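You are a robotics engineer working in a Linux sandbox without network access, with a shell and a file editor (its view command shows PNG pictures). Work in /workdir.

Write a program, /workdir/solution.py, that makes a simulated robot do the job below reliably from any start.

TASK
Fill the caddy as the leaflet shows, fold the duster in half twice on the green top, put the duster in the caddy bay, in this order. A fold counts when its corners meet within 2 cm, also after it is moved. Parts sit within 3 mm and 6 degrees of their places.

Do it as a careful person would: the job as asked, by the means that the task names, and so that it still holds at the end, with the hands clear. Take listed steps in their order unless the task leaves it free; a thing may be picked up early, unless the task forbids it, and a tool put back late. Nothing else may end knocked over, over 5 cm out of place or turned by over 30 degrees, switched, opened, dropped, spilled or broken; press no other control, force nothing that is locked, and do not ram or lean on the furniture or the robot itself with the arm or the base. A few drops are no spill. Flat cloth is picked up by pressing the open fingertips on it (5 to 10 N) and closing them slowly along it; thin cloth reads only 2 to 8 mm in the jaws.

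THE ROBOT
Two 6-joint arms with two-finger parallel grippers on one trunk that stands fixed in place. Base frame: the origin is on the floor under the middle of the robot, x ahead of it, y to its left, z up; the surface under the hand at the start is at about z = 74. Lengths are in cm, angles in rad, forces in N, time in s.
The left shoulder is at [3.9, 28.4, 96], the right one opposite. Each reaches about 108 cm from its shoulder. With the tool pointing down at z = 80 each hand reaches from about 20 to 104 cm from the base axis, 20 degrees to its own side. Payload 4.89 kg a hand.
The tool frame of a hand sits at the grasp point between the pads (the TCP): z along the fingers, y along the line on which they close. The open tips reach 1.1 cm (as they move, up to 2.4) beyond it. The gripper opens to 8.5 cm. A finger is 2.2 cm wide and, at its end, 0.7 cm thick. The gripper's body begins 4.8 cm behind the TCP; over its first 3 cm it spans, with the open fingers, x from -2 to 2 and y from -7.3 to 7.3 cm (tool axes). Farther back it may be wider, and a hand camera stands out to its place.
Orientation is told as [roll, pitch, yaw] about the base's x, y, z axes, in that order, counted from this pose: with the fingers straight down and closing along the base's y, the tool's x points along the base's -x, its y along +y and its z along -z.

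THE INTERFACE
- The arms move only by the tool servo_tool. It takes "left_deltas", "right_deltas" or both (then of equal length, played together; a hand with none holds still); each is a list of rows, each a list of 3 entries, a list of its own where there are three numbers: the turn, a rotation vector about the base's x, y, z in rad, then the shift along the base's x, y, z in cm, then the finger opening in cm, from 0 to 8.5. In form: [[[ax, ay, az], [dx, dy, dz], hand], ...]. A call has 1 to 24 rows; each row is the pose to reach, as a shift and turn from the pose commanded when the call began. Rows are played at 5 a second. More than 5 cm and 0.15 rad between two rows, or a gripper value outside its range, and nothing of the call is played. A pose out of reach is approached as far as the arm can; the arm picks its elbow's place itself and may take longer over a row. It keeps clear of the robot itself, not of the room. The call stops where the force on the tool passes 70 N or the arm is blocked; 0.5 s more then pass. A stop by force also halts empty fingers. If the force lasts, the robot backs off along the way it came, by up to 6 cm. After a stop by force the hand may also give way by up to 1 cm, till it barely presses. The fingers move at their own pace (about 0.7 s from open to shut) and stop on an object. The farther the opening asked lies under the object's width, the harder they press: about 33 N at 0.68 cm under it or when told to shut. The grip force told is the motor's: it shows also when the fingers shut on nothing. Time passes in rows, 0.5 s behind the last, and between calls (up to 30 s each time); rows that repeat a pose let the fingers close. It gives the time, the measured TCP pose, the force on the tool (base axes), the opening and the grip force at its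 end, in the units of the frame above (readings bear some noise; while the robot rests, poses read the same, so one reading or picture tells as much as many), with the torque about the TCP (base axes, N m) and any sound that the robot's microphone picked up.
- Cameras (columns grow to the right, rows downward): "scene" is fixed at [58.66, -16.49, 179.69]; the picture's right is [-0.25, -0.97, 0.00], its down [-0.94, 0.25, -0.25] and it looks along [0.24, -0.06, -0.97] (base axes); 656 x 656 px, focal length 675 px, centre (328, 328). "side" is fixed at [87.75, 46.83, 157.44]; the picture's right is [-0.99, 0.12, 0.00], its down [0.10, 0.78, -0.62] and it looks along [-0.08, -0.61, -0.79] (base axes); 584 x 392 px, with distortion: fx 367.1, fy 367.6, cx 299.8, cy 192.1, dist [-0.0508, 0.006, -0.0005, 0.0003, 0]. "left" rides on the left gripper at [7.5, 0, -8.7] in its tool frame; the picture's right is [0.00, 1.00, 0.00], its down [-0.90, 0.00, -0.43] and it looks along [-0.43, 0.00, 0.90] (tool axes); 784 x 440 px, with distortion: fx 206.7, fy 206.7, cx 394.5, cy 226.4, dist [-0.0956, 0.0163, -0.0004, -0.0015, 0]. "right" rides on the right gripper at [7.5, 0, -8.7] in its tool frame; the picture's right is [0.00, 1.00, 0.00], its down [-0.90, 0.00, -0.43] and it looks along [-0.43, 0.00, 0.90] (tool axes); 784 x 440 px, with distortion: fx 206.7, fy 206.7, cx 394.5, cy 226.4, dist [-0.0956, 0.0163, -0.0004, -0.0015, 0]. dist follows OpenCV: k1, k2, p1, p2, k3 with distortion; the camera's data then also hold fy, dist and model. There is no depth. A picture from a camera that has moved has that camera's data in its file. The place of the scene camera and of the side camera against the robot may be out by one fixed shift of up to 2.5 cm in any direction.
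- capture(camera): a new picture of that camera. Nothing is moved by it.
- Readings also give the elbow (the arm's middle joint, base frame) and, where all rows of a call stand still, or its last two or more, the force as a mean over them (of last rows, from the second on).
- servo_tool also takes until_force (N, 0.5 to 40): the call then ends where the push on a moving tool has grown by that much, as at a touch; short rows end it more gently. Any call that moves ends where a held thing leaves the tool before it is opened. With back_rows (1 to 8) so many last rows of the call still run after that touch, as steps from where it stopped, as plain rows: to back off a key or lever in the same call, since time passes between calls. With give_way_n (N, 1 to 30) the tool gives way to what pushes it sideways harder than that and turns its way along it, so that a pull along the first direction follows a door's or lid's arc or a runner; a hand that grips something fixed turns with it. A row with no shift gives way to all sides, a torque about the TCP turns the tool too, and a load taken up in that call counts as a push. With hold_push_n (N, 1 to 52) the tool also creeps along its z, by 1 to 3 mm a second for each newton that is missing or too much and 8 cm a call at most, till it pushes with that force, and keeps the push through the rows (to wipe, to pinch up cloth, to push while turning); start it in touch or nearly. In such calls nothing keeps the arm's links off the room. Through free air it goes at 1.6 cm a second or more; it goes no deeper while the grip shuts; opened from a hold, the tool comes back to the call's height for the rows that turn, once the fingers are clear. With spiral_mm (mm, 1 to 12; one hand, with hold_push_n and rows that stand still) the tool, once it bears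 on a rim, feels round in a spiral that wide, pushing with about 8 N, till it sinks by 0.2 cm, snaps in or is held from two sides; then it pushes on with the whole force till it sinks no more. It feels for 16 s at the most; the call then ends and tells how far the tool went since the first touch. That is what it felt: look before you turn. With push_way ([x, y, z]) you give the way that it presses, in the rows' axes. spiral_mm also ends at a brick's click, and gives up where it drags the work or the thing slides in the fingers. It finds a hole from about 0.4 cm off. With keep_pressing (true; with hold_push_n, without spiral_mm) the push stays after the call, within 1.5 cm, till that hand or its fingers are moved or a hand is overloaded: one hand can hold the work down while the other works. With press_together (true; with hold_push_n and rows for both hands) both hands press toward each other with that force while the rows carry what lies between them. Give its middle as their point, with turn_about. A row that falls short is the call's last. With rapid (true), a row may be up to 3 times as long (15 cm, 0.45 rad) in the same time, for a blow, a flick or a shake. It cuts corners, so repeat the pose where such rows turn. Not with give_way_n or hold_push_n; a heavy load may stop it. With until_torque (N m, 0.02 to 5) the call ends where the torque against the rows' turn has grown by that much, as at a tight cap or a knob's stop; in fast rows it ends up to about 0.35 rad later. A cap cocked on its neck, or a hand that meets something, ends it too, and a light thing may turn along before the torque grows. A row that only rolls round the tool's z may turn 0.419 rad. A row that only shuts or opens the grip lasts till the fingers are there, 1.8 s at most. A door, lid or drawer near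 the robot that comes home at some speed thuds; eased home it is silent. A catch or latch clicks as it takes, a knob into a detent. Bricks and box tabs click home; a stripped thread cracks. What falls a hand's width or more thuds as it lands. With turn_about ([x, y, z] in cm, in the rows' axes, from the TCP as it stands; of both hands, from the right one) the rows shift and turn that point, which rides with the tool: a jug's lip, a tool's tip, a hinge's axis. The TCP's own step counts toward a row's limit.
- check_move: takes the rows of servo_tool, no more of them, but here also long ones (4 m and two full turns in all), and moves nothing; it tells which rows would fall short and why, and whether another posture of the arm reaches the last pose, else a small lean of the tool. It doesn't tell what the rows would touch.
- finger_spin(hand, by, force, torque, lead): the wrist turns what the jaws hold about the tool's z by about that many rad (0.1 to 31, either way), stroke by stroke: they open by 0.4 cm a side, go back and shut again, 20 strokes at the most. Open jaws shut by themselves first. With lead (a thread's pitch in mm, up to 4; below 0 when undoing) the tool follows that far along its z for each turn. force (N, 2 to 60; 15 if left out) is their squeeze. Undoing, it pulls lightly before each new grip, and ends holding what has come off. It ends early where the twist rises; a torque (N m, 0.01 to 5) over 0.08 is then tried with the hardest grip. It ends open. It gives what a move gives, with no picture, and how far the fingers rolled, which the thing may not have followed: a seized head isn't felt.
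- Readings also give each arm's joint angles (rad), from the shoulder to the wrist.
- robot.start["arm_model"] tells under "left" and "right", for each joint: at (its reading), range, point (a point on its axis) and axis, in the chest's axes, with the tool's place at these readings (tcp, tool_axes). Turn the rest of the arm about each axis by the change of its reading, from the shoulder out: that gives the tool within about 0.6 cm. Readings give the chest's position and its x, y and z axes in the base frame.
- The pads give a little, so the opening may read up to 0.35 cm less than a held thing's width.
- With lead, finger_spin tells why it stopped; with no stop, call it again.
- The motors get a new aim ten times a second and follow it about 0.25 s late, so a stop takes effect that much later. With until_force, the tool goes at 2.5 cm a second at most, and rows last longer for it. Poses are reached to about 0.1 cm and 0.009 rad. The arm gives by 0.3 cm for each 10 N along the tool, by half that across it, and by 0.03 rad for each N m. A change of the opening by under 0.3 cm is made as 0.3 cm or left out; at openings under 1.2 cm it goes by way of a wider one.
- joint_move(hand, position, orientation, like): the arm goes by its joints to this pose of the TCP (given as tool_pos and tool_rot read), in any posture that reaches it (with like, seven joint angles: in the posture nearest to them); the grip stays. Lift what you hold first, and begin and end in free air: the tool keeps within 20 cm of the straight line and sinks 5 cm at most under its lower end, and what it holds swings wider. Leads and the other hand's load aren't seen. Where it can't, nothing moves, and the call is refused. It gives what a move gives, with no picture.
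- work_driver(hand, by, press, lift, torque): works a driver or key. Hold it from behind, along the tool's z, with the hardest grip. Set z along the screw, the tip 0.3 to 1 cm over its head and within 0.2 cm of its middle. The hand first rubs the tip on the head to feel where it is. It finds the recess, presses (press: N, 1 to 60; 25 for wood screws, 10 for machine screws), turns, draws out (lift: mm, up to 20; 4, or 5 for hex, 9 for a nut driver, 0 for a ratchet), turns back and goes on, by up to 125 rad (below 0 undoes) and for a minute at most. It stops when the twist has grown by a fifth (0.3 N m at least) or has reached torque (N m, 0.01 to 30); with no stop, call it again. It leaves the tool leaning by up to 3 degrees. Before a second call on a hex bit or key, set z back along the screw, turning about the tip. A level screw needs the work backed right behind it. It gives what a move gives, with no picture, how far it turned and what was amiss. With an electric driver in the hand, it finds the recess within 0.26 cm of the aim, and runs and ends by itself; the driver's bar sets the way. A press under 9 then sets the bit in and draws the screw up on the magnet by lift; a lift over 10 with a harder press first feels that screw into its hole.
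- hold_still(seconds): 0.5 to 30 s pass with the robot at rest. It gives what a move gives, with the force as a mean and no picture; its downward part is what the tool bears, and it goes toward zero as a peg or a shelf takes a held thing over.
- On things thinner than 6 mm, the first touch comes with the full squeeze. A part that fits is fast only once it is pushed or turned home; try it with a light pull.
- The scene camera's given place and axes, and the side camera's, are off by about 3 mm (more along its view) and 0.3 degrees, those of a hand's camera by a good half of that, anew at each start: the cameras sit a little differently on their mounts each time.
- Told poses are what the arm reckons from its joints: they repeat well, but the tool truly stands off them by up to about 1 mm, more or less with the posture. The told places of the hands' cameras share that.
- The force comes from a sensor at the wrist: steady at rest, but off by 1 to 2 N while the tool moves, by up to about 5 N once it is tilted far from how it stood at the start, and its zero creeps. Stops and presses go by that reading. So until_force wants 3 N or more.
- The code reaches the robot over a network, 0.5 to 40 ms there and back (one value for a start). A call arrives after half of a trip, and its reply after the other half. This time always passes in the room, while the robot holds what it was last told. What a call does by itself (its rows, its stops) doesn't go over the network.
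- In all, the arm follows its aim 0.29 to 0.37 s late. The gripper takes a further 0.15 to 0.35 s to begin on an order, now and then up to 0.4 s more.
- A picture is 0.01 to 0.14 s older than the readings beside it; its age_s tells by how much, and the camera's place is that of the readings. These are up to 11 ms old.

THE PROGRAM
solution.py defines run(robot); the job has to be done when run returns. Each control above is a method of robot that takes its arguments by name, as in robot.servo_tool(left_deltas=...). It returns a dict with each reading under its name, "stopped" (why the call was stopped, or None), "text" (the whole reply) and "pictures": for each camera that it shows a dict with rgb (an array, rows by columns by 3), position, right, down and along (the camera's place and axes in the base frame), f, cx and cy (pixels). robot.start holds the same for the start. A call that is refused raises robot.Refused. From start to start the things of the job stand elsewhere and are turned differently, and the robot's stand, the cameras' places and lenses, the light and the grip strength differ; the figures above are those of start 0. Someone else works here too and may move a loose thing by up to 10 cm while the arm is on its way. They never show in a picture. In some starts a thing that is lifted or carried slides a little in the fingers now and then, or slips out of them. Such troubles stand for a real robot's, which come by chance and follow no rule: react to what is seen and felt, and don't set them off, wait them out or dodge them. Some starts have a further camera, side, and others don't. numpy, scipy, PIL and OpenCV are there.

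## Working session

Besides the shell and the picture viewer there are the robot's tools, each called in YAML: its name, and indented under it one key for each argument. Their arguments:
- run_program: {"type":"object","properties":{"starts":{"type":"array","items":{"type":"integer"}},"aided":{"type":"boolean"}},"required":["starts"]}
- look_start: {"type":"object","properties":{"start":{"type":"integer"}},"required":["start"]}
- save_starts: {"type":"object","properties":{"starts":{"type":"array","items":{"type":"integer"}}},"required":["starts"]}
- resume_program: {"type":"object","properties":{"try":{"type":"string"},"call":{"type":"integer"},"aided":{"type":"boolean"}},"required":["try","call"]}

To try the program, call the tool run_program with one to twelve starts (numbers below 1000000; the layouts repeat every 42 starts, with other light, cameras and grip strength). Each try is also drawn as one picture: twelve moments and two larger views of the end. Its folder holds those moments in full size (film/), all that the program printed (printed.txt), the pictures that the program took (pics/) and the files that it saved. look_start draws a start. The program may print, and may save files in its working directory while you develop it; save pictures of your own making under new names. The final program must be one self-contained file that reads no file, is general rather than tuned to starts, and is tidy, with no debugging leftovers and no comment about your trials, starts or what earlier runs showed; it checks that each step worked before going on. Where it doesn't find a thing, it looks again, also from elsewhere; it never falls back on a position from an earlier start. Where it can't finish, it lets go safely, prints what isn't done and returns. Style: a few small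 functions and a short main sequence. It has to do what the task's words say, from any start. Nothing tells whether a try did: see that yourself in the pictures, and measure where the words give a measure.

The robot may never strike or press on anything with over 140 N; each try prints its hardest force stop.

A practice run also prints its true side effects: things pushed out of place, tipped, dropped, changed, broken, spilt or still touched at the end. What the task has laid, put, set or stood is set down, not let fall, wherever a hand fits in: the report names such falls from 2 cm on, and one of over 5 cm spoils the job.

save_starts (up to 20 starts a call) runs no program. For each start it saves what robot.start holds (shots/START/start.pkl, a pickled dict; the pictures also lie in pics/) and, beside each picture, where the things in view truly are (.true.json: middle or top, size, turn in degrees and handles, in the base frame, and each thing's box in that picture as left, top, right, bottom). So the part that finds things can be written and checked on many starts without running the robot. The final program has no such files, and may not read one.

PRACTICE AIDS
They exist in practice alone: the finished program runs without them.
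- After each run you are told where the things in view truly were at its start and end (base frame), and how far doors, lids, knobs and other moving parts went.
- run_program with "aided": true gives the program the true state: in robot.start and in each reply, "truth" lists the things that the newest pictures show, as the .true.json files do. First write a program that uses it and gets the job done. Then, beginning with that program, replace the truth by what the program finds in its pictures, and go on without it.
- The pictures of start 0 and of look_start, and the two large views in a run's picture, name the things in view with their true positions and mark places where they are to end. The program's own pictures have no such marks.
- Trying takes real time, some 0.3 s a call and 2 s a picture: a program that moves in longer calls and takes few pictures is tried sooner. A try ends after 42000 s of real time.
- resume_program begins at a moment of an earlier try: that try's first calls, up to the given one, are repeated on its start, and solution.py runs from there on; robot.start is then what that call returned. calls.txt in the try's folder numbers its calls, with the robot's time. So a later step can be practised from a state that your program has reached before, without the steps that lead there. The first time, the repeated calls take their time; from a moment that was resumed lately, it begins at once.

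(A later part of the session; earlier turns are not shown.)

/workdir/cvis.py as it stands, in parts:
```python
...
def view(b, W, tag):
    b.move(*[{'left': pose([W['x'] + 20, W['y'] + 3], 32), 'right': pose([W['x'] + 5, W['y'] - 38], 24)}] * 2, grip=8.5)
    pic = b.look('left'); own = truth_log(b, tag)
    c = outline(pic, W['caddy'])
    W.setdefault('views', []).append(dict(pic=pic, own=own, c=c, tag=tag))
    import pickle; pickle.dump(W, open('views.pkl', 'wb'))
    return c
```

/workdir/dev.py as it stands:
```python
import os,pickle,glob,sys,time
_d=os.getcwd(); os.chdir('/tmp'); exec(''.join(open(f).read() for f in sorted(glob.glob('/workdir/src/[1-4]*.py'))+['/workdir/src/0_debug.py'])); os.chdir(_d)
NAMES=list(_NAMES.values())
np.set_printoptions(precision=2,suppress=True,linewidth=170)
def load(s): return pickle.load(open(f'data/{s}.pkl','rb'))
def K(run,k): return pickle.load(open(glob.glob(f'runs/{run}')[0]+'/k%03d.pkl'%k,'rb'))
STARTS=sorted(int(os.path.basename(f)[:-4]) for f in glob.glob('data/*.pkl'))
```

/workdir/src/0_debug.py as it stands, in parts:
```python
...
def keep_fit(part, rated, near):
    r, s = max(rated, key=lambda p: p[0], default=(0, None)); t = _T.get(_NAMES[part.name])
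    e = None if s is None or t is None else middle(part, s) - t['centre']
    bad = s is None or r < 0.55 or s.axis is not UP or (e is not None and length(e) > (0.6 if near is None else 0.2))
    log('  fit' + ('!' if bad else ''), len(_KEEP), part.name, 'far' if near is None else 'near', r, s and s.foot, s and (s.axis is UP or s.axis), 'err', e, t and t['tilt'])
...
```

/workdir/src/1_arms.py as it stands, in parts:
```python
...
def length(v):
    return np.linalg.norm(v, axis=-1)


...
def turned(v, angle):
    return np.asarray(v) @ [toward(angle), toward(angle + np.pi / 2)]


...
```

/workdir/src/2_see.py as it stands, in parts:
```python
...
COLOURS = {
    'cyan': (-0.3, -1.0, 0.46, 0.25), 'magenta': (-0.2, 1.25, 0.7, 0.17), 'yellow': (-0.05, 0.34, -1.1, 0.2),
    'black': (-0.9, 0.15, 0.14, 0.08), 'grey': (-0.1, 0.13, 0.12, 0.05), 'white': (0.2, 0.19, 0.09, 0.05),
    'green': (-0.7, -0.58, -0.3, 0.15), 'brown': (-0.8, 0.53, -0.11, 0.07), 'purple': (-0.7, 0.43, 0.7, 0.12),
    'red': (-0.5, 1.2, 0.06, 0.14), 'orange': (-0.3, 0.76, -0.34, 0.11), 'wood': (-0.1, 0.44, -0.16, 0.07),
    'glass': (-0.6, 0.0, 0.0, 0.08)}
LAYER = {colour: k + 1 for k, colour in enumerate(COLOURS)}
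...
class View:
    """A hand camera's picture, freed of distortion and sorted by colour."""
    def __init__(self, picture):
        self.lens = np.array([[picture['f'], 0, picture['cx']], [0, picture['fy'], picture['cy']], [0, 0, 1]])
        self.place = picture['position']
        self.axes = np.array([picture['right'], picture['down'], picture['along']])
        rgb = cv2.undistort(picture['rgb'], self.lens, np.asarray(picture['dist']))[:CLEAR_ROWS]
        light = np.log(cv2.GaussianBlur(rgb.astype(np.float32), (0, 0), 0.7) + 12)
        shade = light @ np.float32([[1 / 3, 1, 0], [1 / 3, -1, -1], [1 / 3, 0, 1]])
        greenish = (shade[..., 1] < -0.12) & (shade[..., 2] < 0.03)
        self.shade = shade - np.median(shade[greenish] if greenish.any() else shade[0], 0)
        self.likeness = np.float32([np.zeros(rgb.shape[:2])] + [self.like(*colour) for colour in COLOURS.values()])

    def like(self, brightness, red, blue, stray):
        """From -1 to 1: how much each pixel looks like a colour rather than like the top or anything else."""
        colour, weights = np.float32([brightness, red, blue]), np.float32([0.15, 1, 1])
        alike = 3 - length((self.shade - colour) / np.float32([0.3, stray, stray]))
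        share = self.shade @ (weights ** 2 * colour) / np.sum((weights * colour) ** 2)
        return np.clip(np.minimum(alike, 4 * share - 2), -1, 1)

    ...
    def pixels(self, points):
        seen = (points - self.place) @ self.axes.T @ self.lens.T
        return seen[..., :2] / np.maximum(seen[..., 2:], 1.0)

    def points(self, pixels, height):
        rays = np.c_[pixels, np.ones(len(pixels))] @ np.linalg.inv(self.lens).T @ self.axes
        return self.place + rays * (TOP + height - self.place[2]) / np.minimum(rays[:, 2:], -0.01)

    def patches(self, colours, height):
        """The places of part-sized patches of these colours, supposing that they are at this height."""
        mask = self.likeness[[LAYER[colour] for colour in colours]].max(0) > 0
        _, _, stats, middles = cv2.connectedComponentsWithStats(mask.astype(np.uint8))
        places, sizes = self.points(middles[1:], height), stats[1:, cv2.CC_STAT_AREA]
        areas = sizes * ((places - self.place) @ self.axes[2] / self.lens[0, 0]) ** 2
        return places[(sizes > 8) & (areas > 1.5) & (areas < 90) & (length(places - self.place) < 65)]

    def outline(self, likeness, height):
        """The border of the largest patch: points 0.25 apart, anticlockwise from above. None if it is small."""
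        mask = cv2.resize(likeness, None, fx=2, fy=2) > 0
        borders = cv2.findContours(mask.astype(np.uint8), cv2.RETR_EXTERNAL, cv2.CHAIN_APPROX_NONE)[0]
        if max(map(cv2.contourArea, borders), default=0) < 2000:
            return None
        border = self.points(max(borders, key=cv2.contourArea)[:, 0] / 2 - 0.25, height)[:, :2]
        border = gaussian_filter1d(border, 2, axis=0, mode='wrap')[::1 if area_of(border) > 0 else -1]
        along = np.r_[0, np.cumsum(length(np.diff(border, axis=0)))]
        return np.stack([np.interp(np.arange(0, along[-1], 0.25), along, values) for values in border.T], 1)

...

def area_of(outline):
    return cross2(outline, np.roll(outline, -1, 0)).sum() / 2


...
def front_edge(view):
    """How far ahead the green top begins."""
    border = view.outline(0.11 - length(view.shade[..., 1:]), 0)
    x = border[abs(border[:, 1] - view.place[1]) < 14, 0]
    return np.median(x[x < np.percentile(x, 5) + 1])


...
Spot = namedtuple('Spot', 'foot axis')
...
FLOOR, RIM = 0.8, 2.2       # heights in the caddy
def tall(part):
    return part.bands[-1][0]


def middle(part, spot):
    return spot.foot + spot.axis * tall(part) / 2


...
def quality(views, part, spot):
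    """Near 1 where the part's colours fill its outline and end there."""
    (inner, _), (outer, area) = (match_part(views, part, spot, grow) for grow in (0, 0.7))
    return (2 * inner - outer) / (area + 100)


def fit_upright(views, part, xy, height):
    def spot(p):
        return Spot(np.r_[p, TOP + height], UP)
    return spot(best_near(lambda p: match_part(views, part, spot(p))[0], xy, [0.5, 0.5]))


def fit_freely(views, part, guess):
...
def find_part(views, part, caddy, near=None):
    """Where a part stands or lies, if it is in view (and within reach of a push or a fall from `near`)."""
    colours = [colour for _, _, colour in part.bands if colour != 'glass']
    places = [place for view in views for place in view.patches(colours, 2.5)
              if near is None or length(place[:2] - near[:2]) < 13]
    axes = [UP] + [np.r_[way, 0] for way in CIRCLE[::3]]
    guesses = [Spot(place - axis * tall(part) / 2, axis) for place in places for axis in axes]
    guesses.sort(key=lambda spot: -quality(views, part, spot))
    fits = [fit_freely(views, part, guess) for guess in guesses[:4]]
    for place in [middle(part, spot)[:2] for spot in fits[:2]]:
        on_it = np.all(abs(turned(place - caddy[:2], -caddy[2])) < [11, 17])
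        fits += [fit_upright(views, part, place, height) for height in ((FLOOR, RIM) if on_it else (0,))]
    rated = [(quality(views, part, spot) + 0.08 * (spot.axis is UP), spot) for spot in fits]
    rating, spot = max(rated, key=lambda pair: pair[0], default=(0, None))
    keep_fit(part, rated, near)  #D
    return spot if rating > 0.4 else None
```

View /workdir/v/m.png

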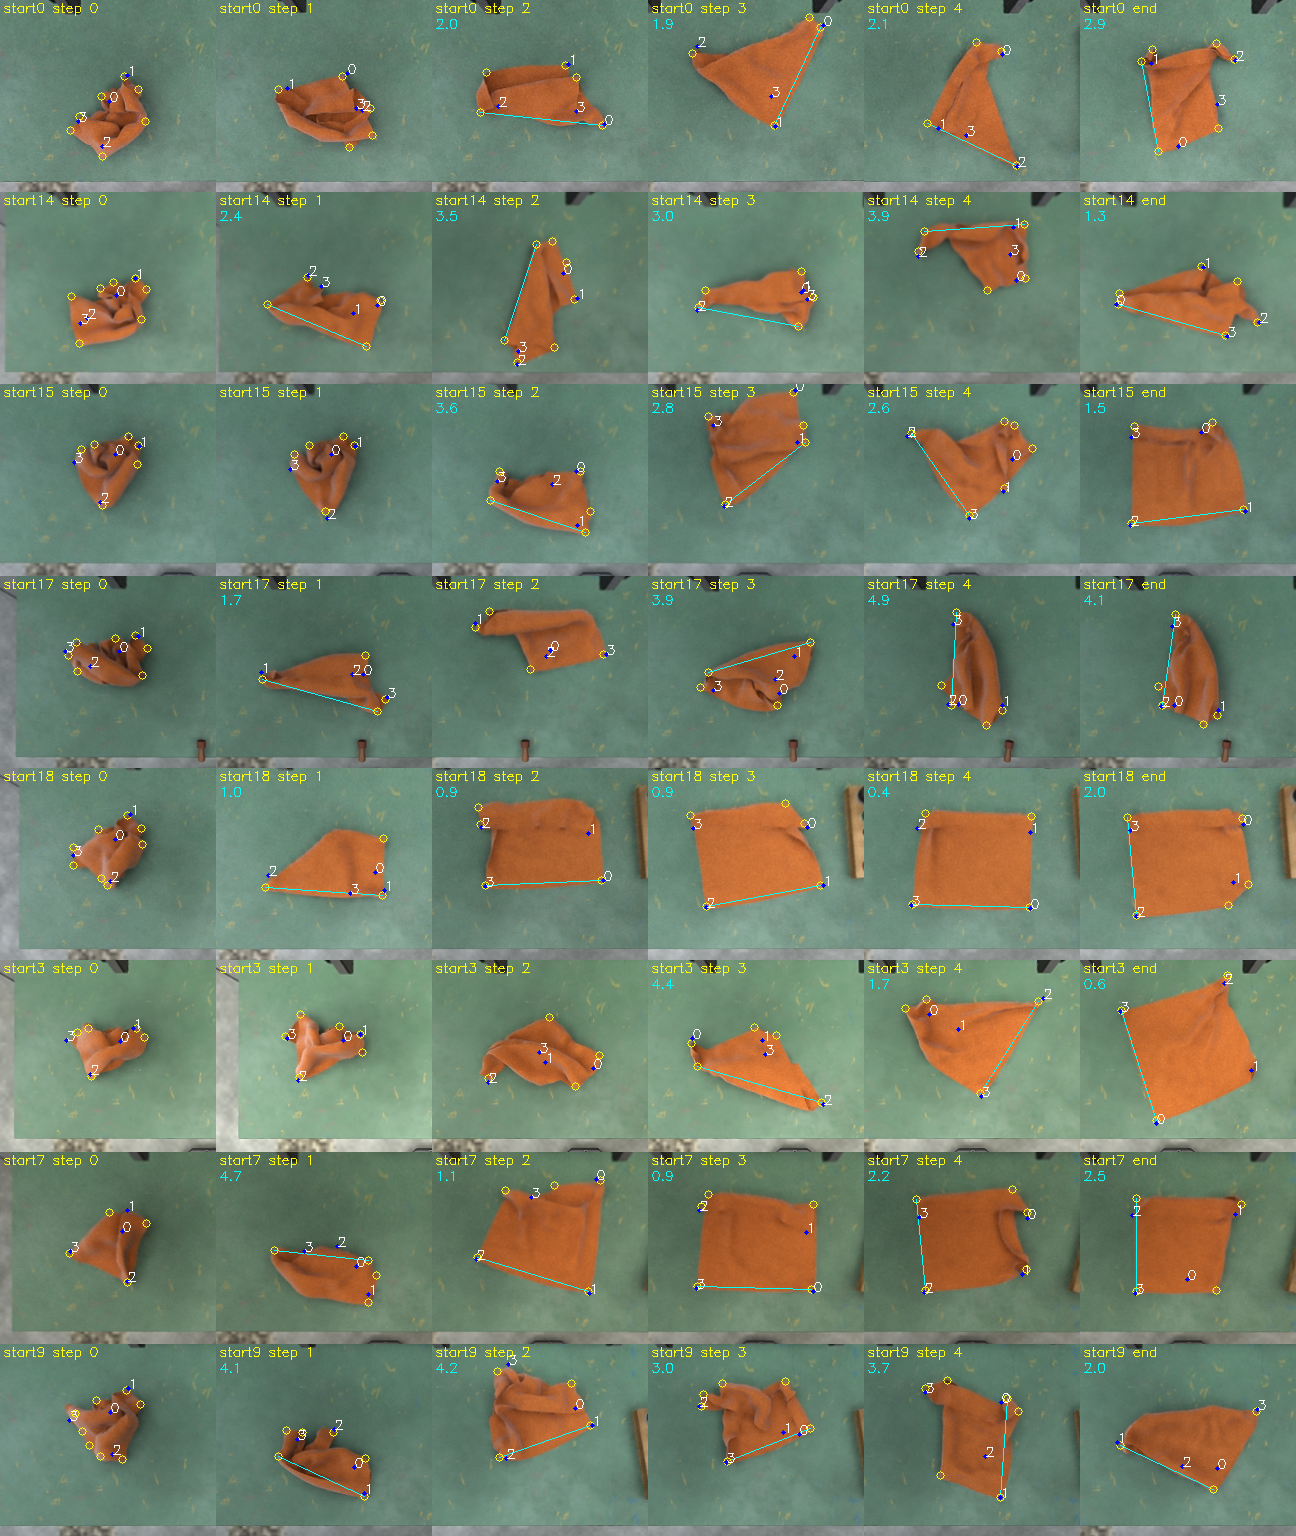

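```bash
cd /workdir && cut -c1-220 runs/027_start6/log.txt; python - <<'E'
import json,glob,numpy as np
for s in range(20):
    T={}
    for f in glob.glob(f'shots/{s}/pics/*.true.json'):
        j=json.load(open(f)); L=j if isinstance(j,list) else j.get('things',j)
        for t in L: T[t['name']]=t
    if s==0: print(list(T)); print({k:v for k,v in T['duster'].items()})
    tb=[t for n,t in T.items() if 'top' in n or 'table' in n or 'bench' in n]
    c=[t for n,t in T.items() if n.endswith('caddy')]
    print(s,[(np.round(t.get('centre',t.get('top')),0).tolist()[:2]) for t in tb+c+[T['duster']]],end=' | ')
E
```

```text
begin t 340.1 [[82.9, 21.7, 76.2], [82.9, -4.0, 75.8], [54.4, -5.0, 74.6], [54.9, 24.4, 74.1]] open 0.97
[[83.7, 23.81], [83.7, -5.25], [54.5, -5.25], [54.5, 23.82]]
edge t 356.7 [[78.6, 22.2, 75.1], [77.6, -4.8, 75.8], [49.1, -5.4, 73.6], [50.0, 23.9, 73.1]] open 1.0
[[78.89, 23.22], [78.53, -6.0], [49.9, -5.65], [50.26, 23.57]]
   took left [51.5, 21.84, 74.78, -1.57, 0.85, -0.0] 0.19 [-1.1, -2.6, 2.7] 44.2
   took right [51.54, -3.96, 74.75, 1.58, 0.85, 0.01] 0.17 [-0.6, 0.2, 3.8] 44.1
   depth 3.09
   look t 378.6 [[57.1, 22.7, 74.1], [57.5, -5.6, 74.1], [66.6, -4.9, 87.8], [66.6, 23.5, 87.5]] open 0.52
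   corner left [57.0, 23.37]
   look t 378.6 [[57.1, 22.7, 74.1], [57.5, -5.6, 74.1], [66.6, -4.9, 87.8], [66.6, 23.5, 87.5]] open 0.52
   corner right [57.32, -6.0]
   down t 381.2 [[57.2, 22.6, 74.1], [57.5, -5.6, 74.1], [58.5, -5.3, 77.1], [58.5, 23.2, 76.8]] open 0.51
fold1 t 389.8 [[57.2, 22.8, 74.1], [57.6, -5.7, 74.1], [57.8, -5.9, 74.9], [57.3, 23.5, 74.1]] open 0.52
[[71.9, 23.49], [72.15, -6.2], [57.56, -6.32], [57.31, 23.37]]
edge t 407.2 [[78.4, 16.3, 74.1], [50.0, 16.1, 73.9], [49.8, 16.0, 74.6], [79.1, 16.3, 74.2]] open 0.51
[[79.36, 16.26], [79.36, 1.63], [49.63, 1.62], [49.62, 16.25]]
   took left [51.32, 14.51, 74.81, -1.68, 0.84, -0.28] 0.29 [-0.1, -2.4, 5.0] 43.3
   took right [51.32, 3.33, 74.74, 1.68, 0.83, 0.28] 0.24 [-0.5, 0.0, 5.2] 44.1
   depth 2.68
   look t 428.2 [[57.3, 17.3, 74.9], [66.4, 15.7, 86.5], [66.4, 15.7, 87.0], [57.3, 18.2, 74.5]] open 0.29
   corner left [56.72, 18.09]
   look t 428.2 [[57.3, 17.3, 74.9], [66.4, 15.7, 86.5], [66.4, 15.7, 87.0], [57.3, 18.2, 74.5]] open 0.29
   corner right [56.21, 3.24]
   down t 430.8 [[57.6, 17.0, 74.4], [58.5, 17.6, 76.1], [58.1, 17.6, 76.6], [57.7, 17.9, 74.2]] open 0.25
fold2 t 439.5 [[57.7, 17.0, 74.2], [57.7, 17.6, 74.3], [57.6, 17.7, 75.0], [57.8, 17.9, 74.1]] open 0.26
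[[72.41, 17.55], [71.95, 2.61], [57.17, 3.08], [57.64, 18.01]]
edge t 456.2 [[48.9, 8.1, 73.9], [48.5, 8.6, 73.9], [48.3, 8.5, 75.0], [48.3, 8.8, 73.7]] open 0.28
[[69.07, 8.84], [58.79, -1.91], [47.95, 8.46], [58.23, 19.21]]
   took right [51.56, 8.3, 75.06, 1.57, 0.87, 0.0] 0.43 [1.0, -0.9, 10.0] 43.8
   up t 472.2 [[60.4, 8.1, 104.5], [60.5, 8.6, 105.0], [60.6, 8.6, 105.2], [60.3, 8.8, 104.7]] open 0.09
   down t 481.2 [[66.2, -32.4, 78.8], [66.2, -31.9, 79.4], [66.2, -31.9, 79.6], [66.6, -31.7, 79.0]] open 0.25
   end t 487.9 [[64.9, -30.8, 75.0], [65.1, -30.5, 75.1], [65.2, -30.5, 76.0], [65.2, -30.2, 74.9]] open 0.26
['caddy', 'cyan ink pot', 'magenta ink pot', 'yellow ink pot', 'black ink pot', 'stand magnifier', 'dropper bottle', 'small dabber', 'round proof stamp', 'marking crayon', 'duster', 'green top', 'caddy bay']
{'name': 'duster', 'centre': [71.7, 15.1, 76.1], 'corners': [[62.0, 18.0, 75.6], [71.8, 7.2, 76.6], [82.2, 12.2, 75.6], [68.6, 25.6, 75.9]], 'top_z': 80.0, 'own_corners': [[75.6, 16.7, 74.1], [82.2, 12.2, 75.6], [64.4, 18.3, 74.1], [70.7, 24.4, 74.1]], 'lies_open': 0.24, 'box': [323, 153, 431, 258]}
0 [[92.0, -15.0], [78.0, -46.0], [72.0, 15.0]] | 1 [[92.0, -15.0], [77.0, -58.0], [80.0, 21.0]] | 2 [[92.0, -10.0], [84.0, -47.0], [72.0, 16.0]] | 3 [[87.0, -10.0], [70.0, -48.0], [74.0, 26.0]] | 4 [[87.0, -5.0], [73.0, -45.0], [67.0, 23.0]] | 5 [[92.0, -10.0], [80.0, -51.0], [79.0, 17.0]] | 6 [[87.0, 10.0], [72.0, -33.0], [69.0, 44.0]] | 7 [[87.0, 0.0], [75.0, -34.0], [74.0, 34.0]] | 8 [[92.0, -10.0], [82.0, -55.0], [79.0, 24.0]] | 9 [[97.0, 0.0], [81.0, -39.0], [87.0, 32.0]] | 10 [[87.0, -20.0], [72.0, -56.0], [74.0, 6.0]] | 11 [[92.0, -10.0], [73.0, -40.0], [70.0, 25.0]] | 12 [[92.0, -15.0], [82.0, -47.0], [78.0, 20.0]] | 13 [[87.0, -20.0], [75.0, -52.0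], [67.0, 17.0]] | 14 [[92.0, -20.0], [74.0, -58.0], [71.0, 14.0]] | 15 [[87.0, -10.0], [71.0, -52.0], [76.0, 20.0]] | 16 [[87.0, 0.0], [72.0, -33.0], [68.0, 35.0]] | 17 [[92.0, -10.0], [78.0, -48.0], [79.0, 27.0]] | 18 [[97.0, -5.0], [91.0, -38.0], [86.0, 32.0]] | 19 [[87.0, -20.0], [74.0, -51.0], [74.0, 13.0]] | 
```

```bash
cd /workdir && cat t2.py && timeout 550 python t2.py 2>&1 | cut -c1-200 | tail -30; grep 'fit!' /tmp/log.txt | cut -c1-190 | head -20
```

```text
exec(open('dev.py').read())
for s in STARTS[::2]:
    D=load(s); V=[View(d['pic']) for d in D if d['tag']=='survey']; t1=time.time()
    T={t['name']:t for d in D[:4] for t in d['truth']}; o=''; c=find_caddy(V)
    for n,part in zip(NAMES,PARTS):
        S=find_part(V,part,c); o+=' none' if S is None else f" {quality(V,part,S):.2f}/{length(middle(part,S)-T[n]['centre']):.1f}{'' if S.axis is UP else '*'}"
    print(s,o,round(time.time()-t1,1),[round(front_edge(v),2) for v in V[1:]],T['green top']['top'][0]-35,V[0].duster(1.5).mean(0),T['duster']['centre'])
0  0.61/0.1 0.73/0.3 0.73/0.2 0.74/0.1 0.78/0.2 0.89/0.2 0.67/0.3 0.74/0.2 0.63/0.3 5.0 [np.float64(56.63), np.float64(56.62), np.float64(56.8)] 57.0 [71.38 15.18] [71.7, 15.1, 76.1]
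7  0.68/0.2 0.71/0.1 0.73/0.2 0.71/0.1 0.77/0.1 0.94/0.2 0.60/0.3 0.61/0.4 0.62/0.4 5.1 [np.float64(51.6), np.float64(51.75), np.float64(51.66)] 52.0 [72.78 34.95] [74.1, 34.1, 76.3]
14  0.73/0.6 0.70/0.6 0.76/0.5 0.75/0.5 0.75/0.7 0.68/63.5* 0.70/0.6 0.61/0.5 0.64/0.4 4.9 [np.float64(56.53), np.float64(56.69), np.float64(56.68)] 57.0 [70.79 15.41] [71.3, 14.4, 75.8]
17  0.67/0.2 0.70/0.7* 0.71/0.2 0.76/0.2 0.77/0.3 0.85/0.2 none 0.59/0.3 0.66/0.3 4.9 [np.float64(56.64), np.float64(56.58), np.float64(56.82)] 57.0 [79.88 26.32] [79.3, 26.6, 76.4]
  fit! 0 dropper bottle far 0.68 [62.01, -85.03, 72.22] [0.01, 0.7, 0.71] err None None
  fit! 0 magenta ink pot far 0.7 [101.28, -4.05, 77.43] [-0.44, -0.75, -0.49] err None None
  fit! 0 dabber far 0.39 [82.41, -40.53, 76.26] [0.27, 0.89, -0.37] err None None
```

```bash
cd /workdir && python - <<'E'
import re
s=open('src/2_see.py').read()
s=s.replace('''        self.likeness = np.float32([np.zeros(rgb.shape[:2])] + [self.like(*colour) for colour in COLOURS.values()])
''','''        self.likeness = np.float32([np.zeros(rgb.shape[:2])] + [self.like(*colour) for colour in COLOURS.values()])
        self.green = 0.09 - length(self.shade[..., 1:])
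''')
s=s.replace('''        """The places of part-sized patches of these colours, supposing that they are at this height."""
        mask = self.likeness[[LAYER[colour] for colour in colours]].max(0) > 0
        _, _, stats, middles = cv2.connectedComponentsWithStats(mask.astype(np.uint8))
''','''        """The places of part-sized patches of these colours over the top, supposing that they are at this height."""
        mask = np.zeros(self.green.shape, np.uint8)
        cv2.fillConvexPoly(mask, cv2.convexHull(largest_border(self.green > 0)), 1)
        mask &= self.likeness[[LAYER[colour] for colour in colours]].max(0) > 0
        _, _, stats, middles = cv2.connectedComponentsWithStats(mask)
''')
s=s.replace('''        mask = cv2.resize(likeness, None, fx=2, fy=2) > 0
        borders = cv2.findContours(mask.astype(np.uint8), cv2.RETR_EXTERNAL, cv2.CHAIN_APPROX_NONE)[0]
        if max(map(cv2.contourArea, borders), default=0) < 2000:
            return None
        border = self.points(max(borders, key=cv2.contourArea)[:, 0] / 2 - 0.25, height)[:, :2]
''','''        border = largest_border(cv2.resize(likeness, None, fx=2, fy=2) > 0)
        if cv2.contourArea(border) < 2000:
            return None
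        border = self.points(border[:, 0] / 2 - 0.25, height)[:, :2]
''')
s=s.replace('''def area_of(outline):''','''def largest_border(mask):
    borders = cv2.findContours(mask.astype(np.uint8), cv2.RETR_EXTERNAL, cv2.CHAIN_APPROX_NONE)[0]
    return max(borders, key=cv2.contourArea, default=np.zeros((1, 1, 2), np.int32))


def area_of(outline):''')
s=s.replace("view.outline(0.11 - length(view.shade[..., 1:]), 0)","view.outline(view.green, 0)")
s=s.replace('''    guesses = [Spot(place - axis * tall(part) / 2, axis) for place in places for axis in axes]
    guesses.sort(key=lambda spot: -quality(views, part, spot))
    fits = [fit_freely(views, part, guess) for guess in guesses[:4]]
    for place in [middle(part, spot)[:2] for spot in fits[:2]]:
        on_it = np.all(abs(turned(place - caddy[:2], -caddy[2])) < [11, 17])
        fits += [fit_upright(views, part, place, height) for height in ((FLOOR, RIM) if on_it else (0,))]
    rated = [(quality(views, part, spot) + 0.08 * (spot.axis is UP), spot) for spot in fits]
    rating, spot = max(rated, key=lambda pair: pair[0], default=(0, None))
    keep_fit(part, rated, near)  #D
    return spot if rating > 0.4 else None
''','''
    def rating(spot):
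        return quality(views, part, spot) + 0.08 * (spot.axis is UP)
    guesses = [max((Spot(place - axis * tall(part) / 2, axis) for axis in axes), key=rating) for place in places]
    fits = [fit_freely(views, part, guess) for guess in sorted(guesses, key=rating)[-5:]]
    for spot in sorted(fits, key=rating)[-2:]:
        place = middle(part, spot)[:2]
        on_it = np.all(abs(turned(place - caddy[:2], -caddy[2])) < [11, 17])
        fits += [fit_upright(views, part, place, height) for height in ((FLOOR, RIM) if on_it else (0,))]
        fits.append(fit_freely(views, part, Spot(spot.foot + tall(part) * spot.axis, -spot.axis)))
    keep_fit(part, [(rating(spot), spot) for spot in fits], near)  #D
    return max((spot for spot in fits if rating(spot) > 0.4), key=rating, default=None)
''')
open('src/2_see.py','w').write(s)
E
sed -i 's/STARTS\[::2\]/STARTS/' t2.py; timeout 550 python t2.py 2>&1 | sed 's/np.float64//g' | cut -c1-170 | tail -30; grep 'fit!' /tmp/log.txt | cut -c1-190 | head -20
```

```text
0  0.61/0.1 0.73/0.3 0.73/0.2 0.74/0.1 0.78/0.2 0.89/0.2 0.68/0.2 0.74/0.2 0.63/0.3 7.6 [(56.63), (56.62), (56.82)] 57.0 [71.38 15.18] [71.7, 15.1, 76.1]
3  0.60/0.3 0.70/0.3 0.73/0.6* 0.71/0.2 0.74/0.1 0.88/0.1 0.58/0.5 0.61/0.2 0.69/0.1 7.3 [(51.72), (51.74), (51.62)] 52.0 [73.91 27.52] [74.3, 26.0, 76.5]
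7  0.68/0.2 0.71/0.1 0.73/0.2 0.71/0.1 0.77/0.1 0.94/0.2 0.60/0.3 0.61/0.4 0.62/0.4 7.4 [(51.6), (51.75), (51.66)] 52.0 [72.78 34.95] [74.1, 34.1, 76.3]
9  0.69/0.4 0.72/0.1 0.71/0.2 0.61/0.3 0.67/0.2 0.86/0.2 0.60/0.2 0.62/0.2 0.68/0.1 7.6 [(61.61), (61.75), (61.75)] 62.0 [85.47 33.19] [86.6, 32.4, 76.4]
14  0.73/0.6 0.70/0.6 0.76/0.6 0.75/0.5 0.75/0.7 0.36/34.5 0.70/0.6 0.61/0.5 0.64/0.4 7.2 [(56.53), (56.69), (56.68)] 57.0 [70.79 15.41] [71.3, 14.4, 75.8]
15  0.67/0.2 0.70/0.4 0.78/0.3 0.73/0.3 0.78/0.1 0.84/0.2 0.59/0.1 0.62/0.7* 0.74/0.4* 7.5 [(51.63), (51.7), (51.62)] 52.0 [74.46 20.21] [75.7, 19.8, 76.2]
17  0.67/0.2 0.78/0.9* 0.71/0.2 0.76/0.2 0.77/0.3 0.85/0.2 0.54/48.1* 0.59/0.3 0.66/0.3 7.3 [(56.64), (56.58), (56.83)] 57.0 [79.88 26.32] [79.3, 26.6, 76.4]
Traceback (most recent call last):
  File "/workdir/t2.py", line 6, in <module>
    S=find_part(V,part,c); o+=' none' if S is None else f" {quality(V,part,S):.2f}/{length(middle(part,S)-T[n]['centre']):.1f}{'' if S.axis is UP else '*'}"
  File "<string>", line 420, in find_part
TypeError: 'NoneType' object is not subscriptable
  fit! 0 yellow ink pot far 0.73 [94.01, -20.94, 78.81] [-0.07, -0.01, -1.0] err None None
  fit! 0 dropper bottle far 0.44 [64.85, -26.33, 74.0] True err None None
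  fit! 0 crayon far 0.62 [90.44, 11.09, 77.71] [0.35, 0.38, -0.86] err None None
  fit! 0 stamp far 0.74 [94.44, -2.92, 79.06] [-0.27, 0.05, -0.96] err None None
  fit! 0 magenta ink pot far 0.78 [99.83, -7.52, 78.81] [0.09, 0.4, -0.91] err None None
  fit! 0 dabber far 0.54 [81.14, -38.08, 77.33] [0.74, -0.39, -0.55] err None None
```

```bash
cd /workdir && cat > t4.py <<'E'
exec(open('dev.py').read())
ims=[]
for s,n in ((14,5),(17,6),(18,0)):
    D=load(s); S=[d for d in D if d['tag']=='survey']; V=[View(d['pic']) for d in S]
    T={t['name']:t for d in D[:4] for t in d['truth']}; p=np.array(T[NAMES[n] if s!=18 else 'caddy']['centre']); print(s,p,[v.place for v in V])
    k=np.argmin([length(v.pixels(p)-[392,140]) for v in V]); v=V[k]
    im=cv2.undistort(S[k]['pic']['rgb'],v.lens,np.asarray(S[k]['pic']['dist']))[:CLEAR_ROWS,:,::-1].copy()
    cv2.polylines(im,[cv2.convexHull(largest_border(v.green>0))],True,(0,255,255)); cv2.circle(im,tuple(np.int32(v.pixels(p))),14,(0,0,255))
    cv2.polylines(im,[largest_border(v.green>0)],True,(255,0,255))
    ims.append(im); print([len(w.patches([b[2] for b in PARTS[n].bands if b[2]!='glass'],2.5)) for w in V],[w.pixels(p) for w in V])
cv2.imwrite('v/m.png',np.vstack(ims))
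E
python t4.py
```

```text
14 [ 99.  -31.   77.5] [array([ 51.94,  24.95, 114.82]), array([ 61.95,   0.11, 112.81]), array([ 61.95, -21.91, 112.87]), array([ 61.95, -43.96, 112.84])]
[3, 8, 9, 9] [array([198.05, 270.63]), array([269.02, 250.43]), array([356.84, 249.73]), array([446.4 , 249.62])]
17 [103.3   4.5  76.6] [array([ 51.92,  25.  , 114.83]), array([ 61.98,   0.15, 112.77]), array([ 61.99, -21.98, 112.88]), array([ 62.04, -43.9 , 112.8 ])]
[3, 12, 19, 11] [array([326.99, 276.2 ]), array([411.93, 259.3 ]), array([494.48, 259.12]), array([579.27, 257.71])]
18 [ 91.  -37.5  75.1] [array([ 57.02,  24.96, 114.88]), array([ 66.96,   0.16, 112.76]), array([ 67.  , -21.97, 112.84]), array([ 67.  , -43.92, 112.9 ])]
[1, 1, 1, 1] [array([147.36, 229.47]), array([218.63, 200.68]), array([320.74, 199.4 ]), array([425.28, 200.43])]
```

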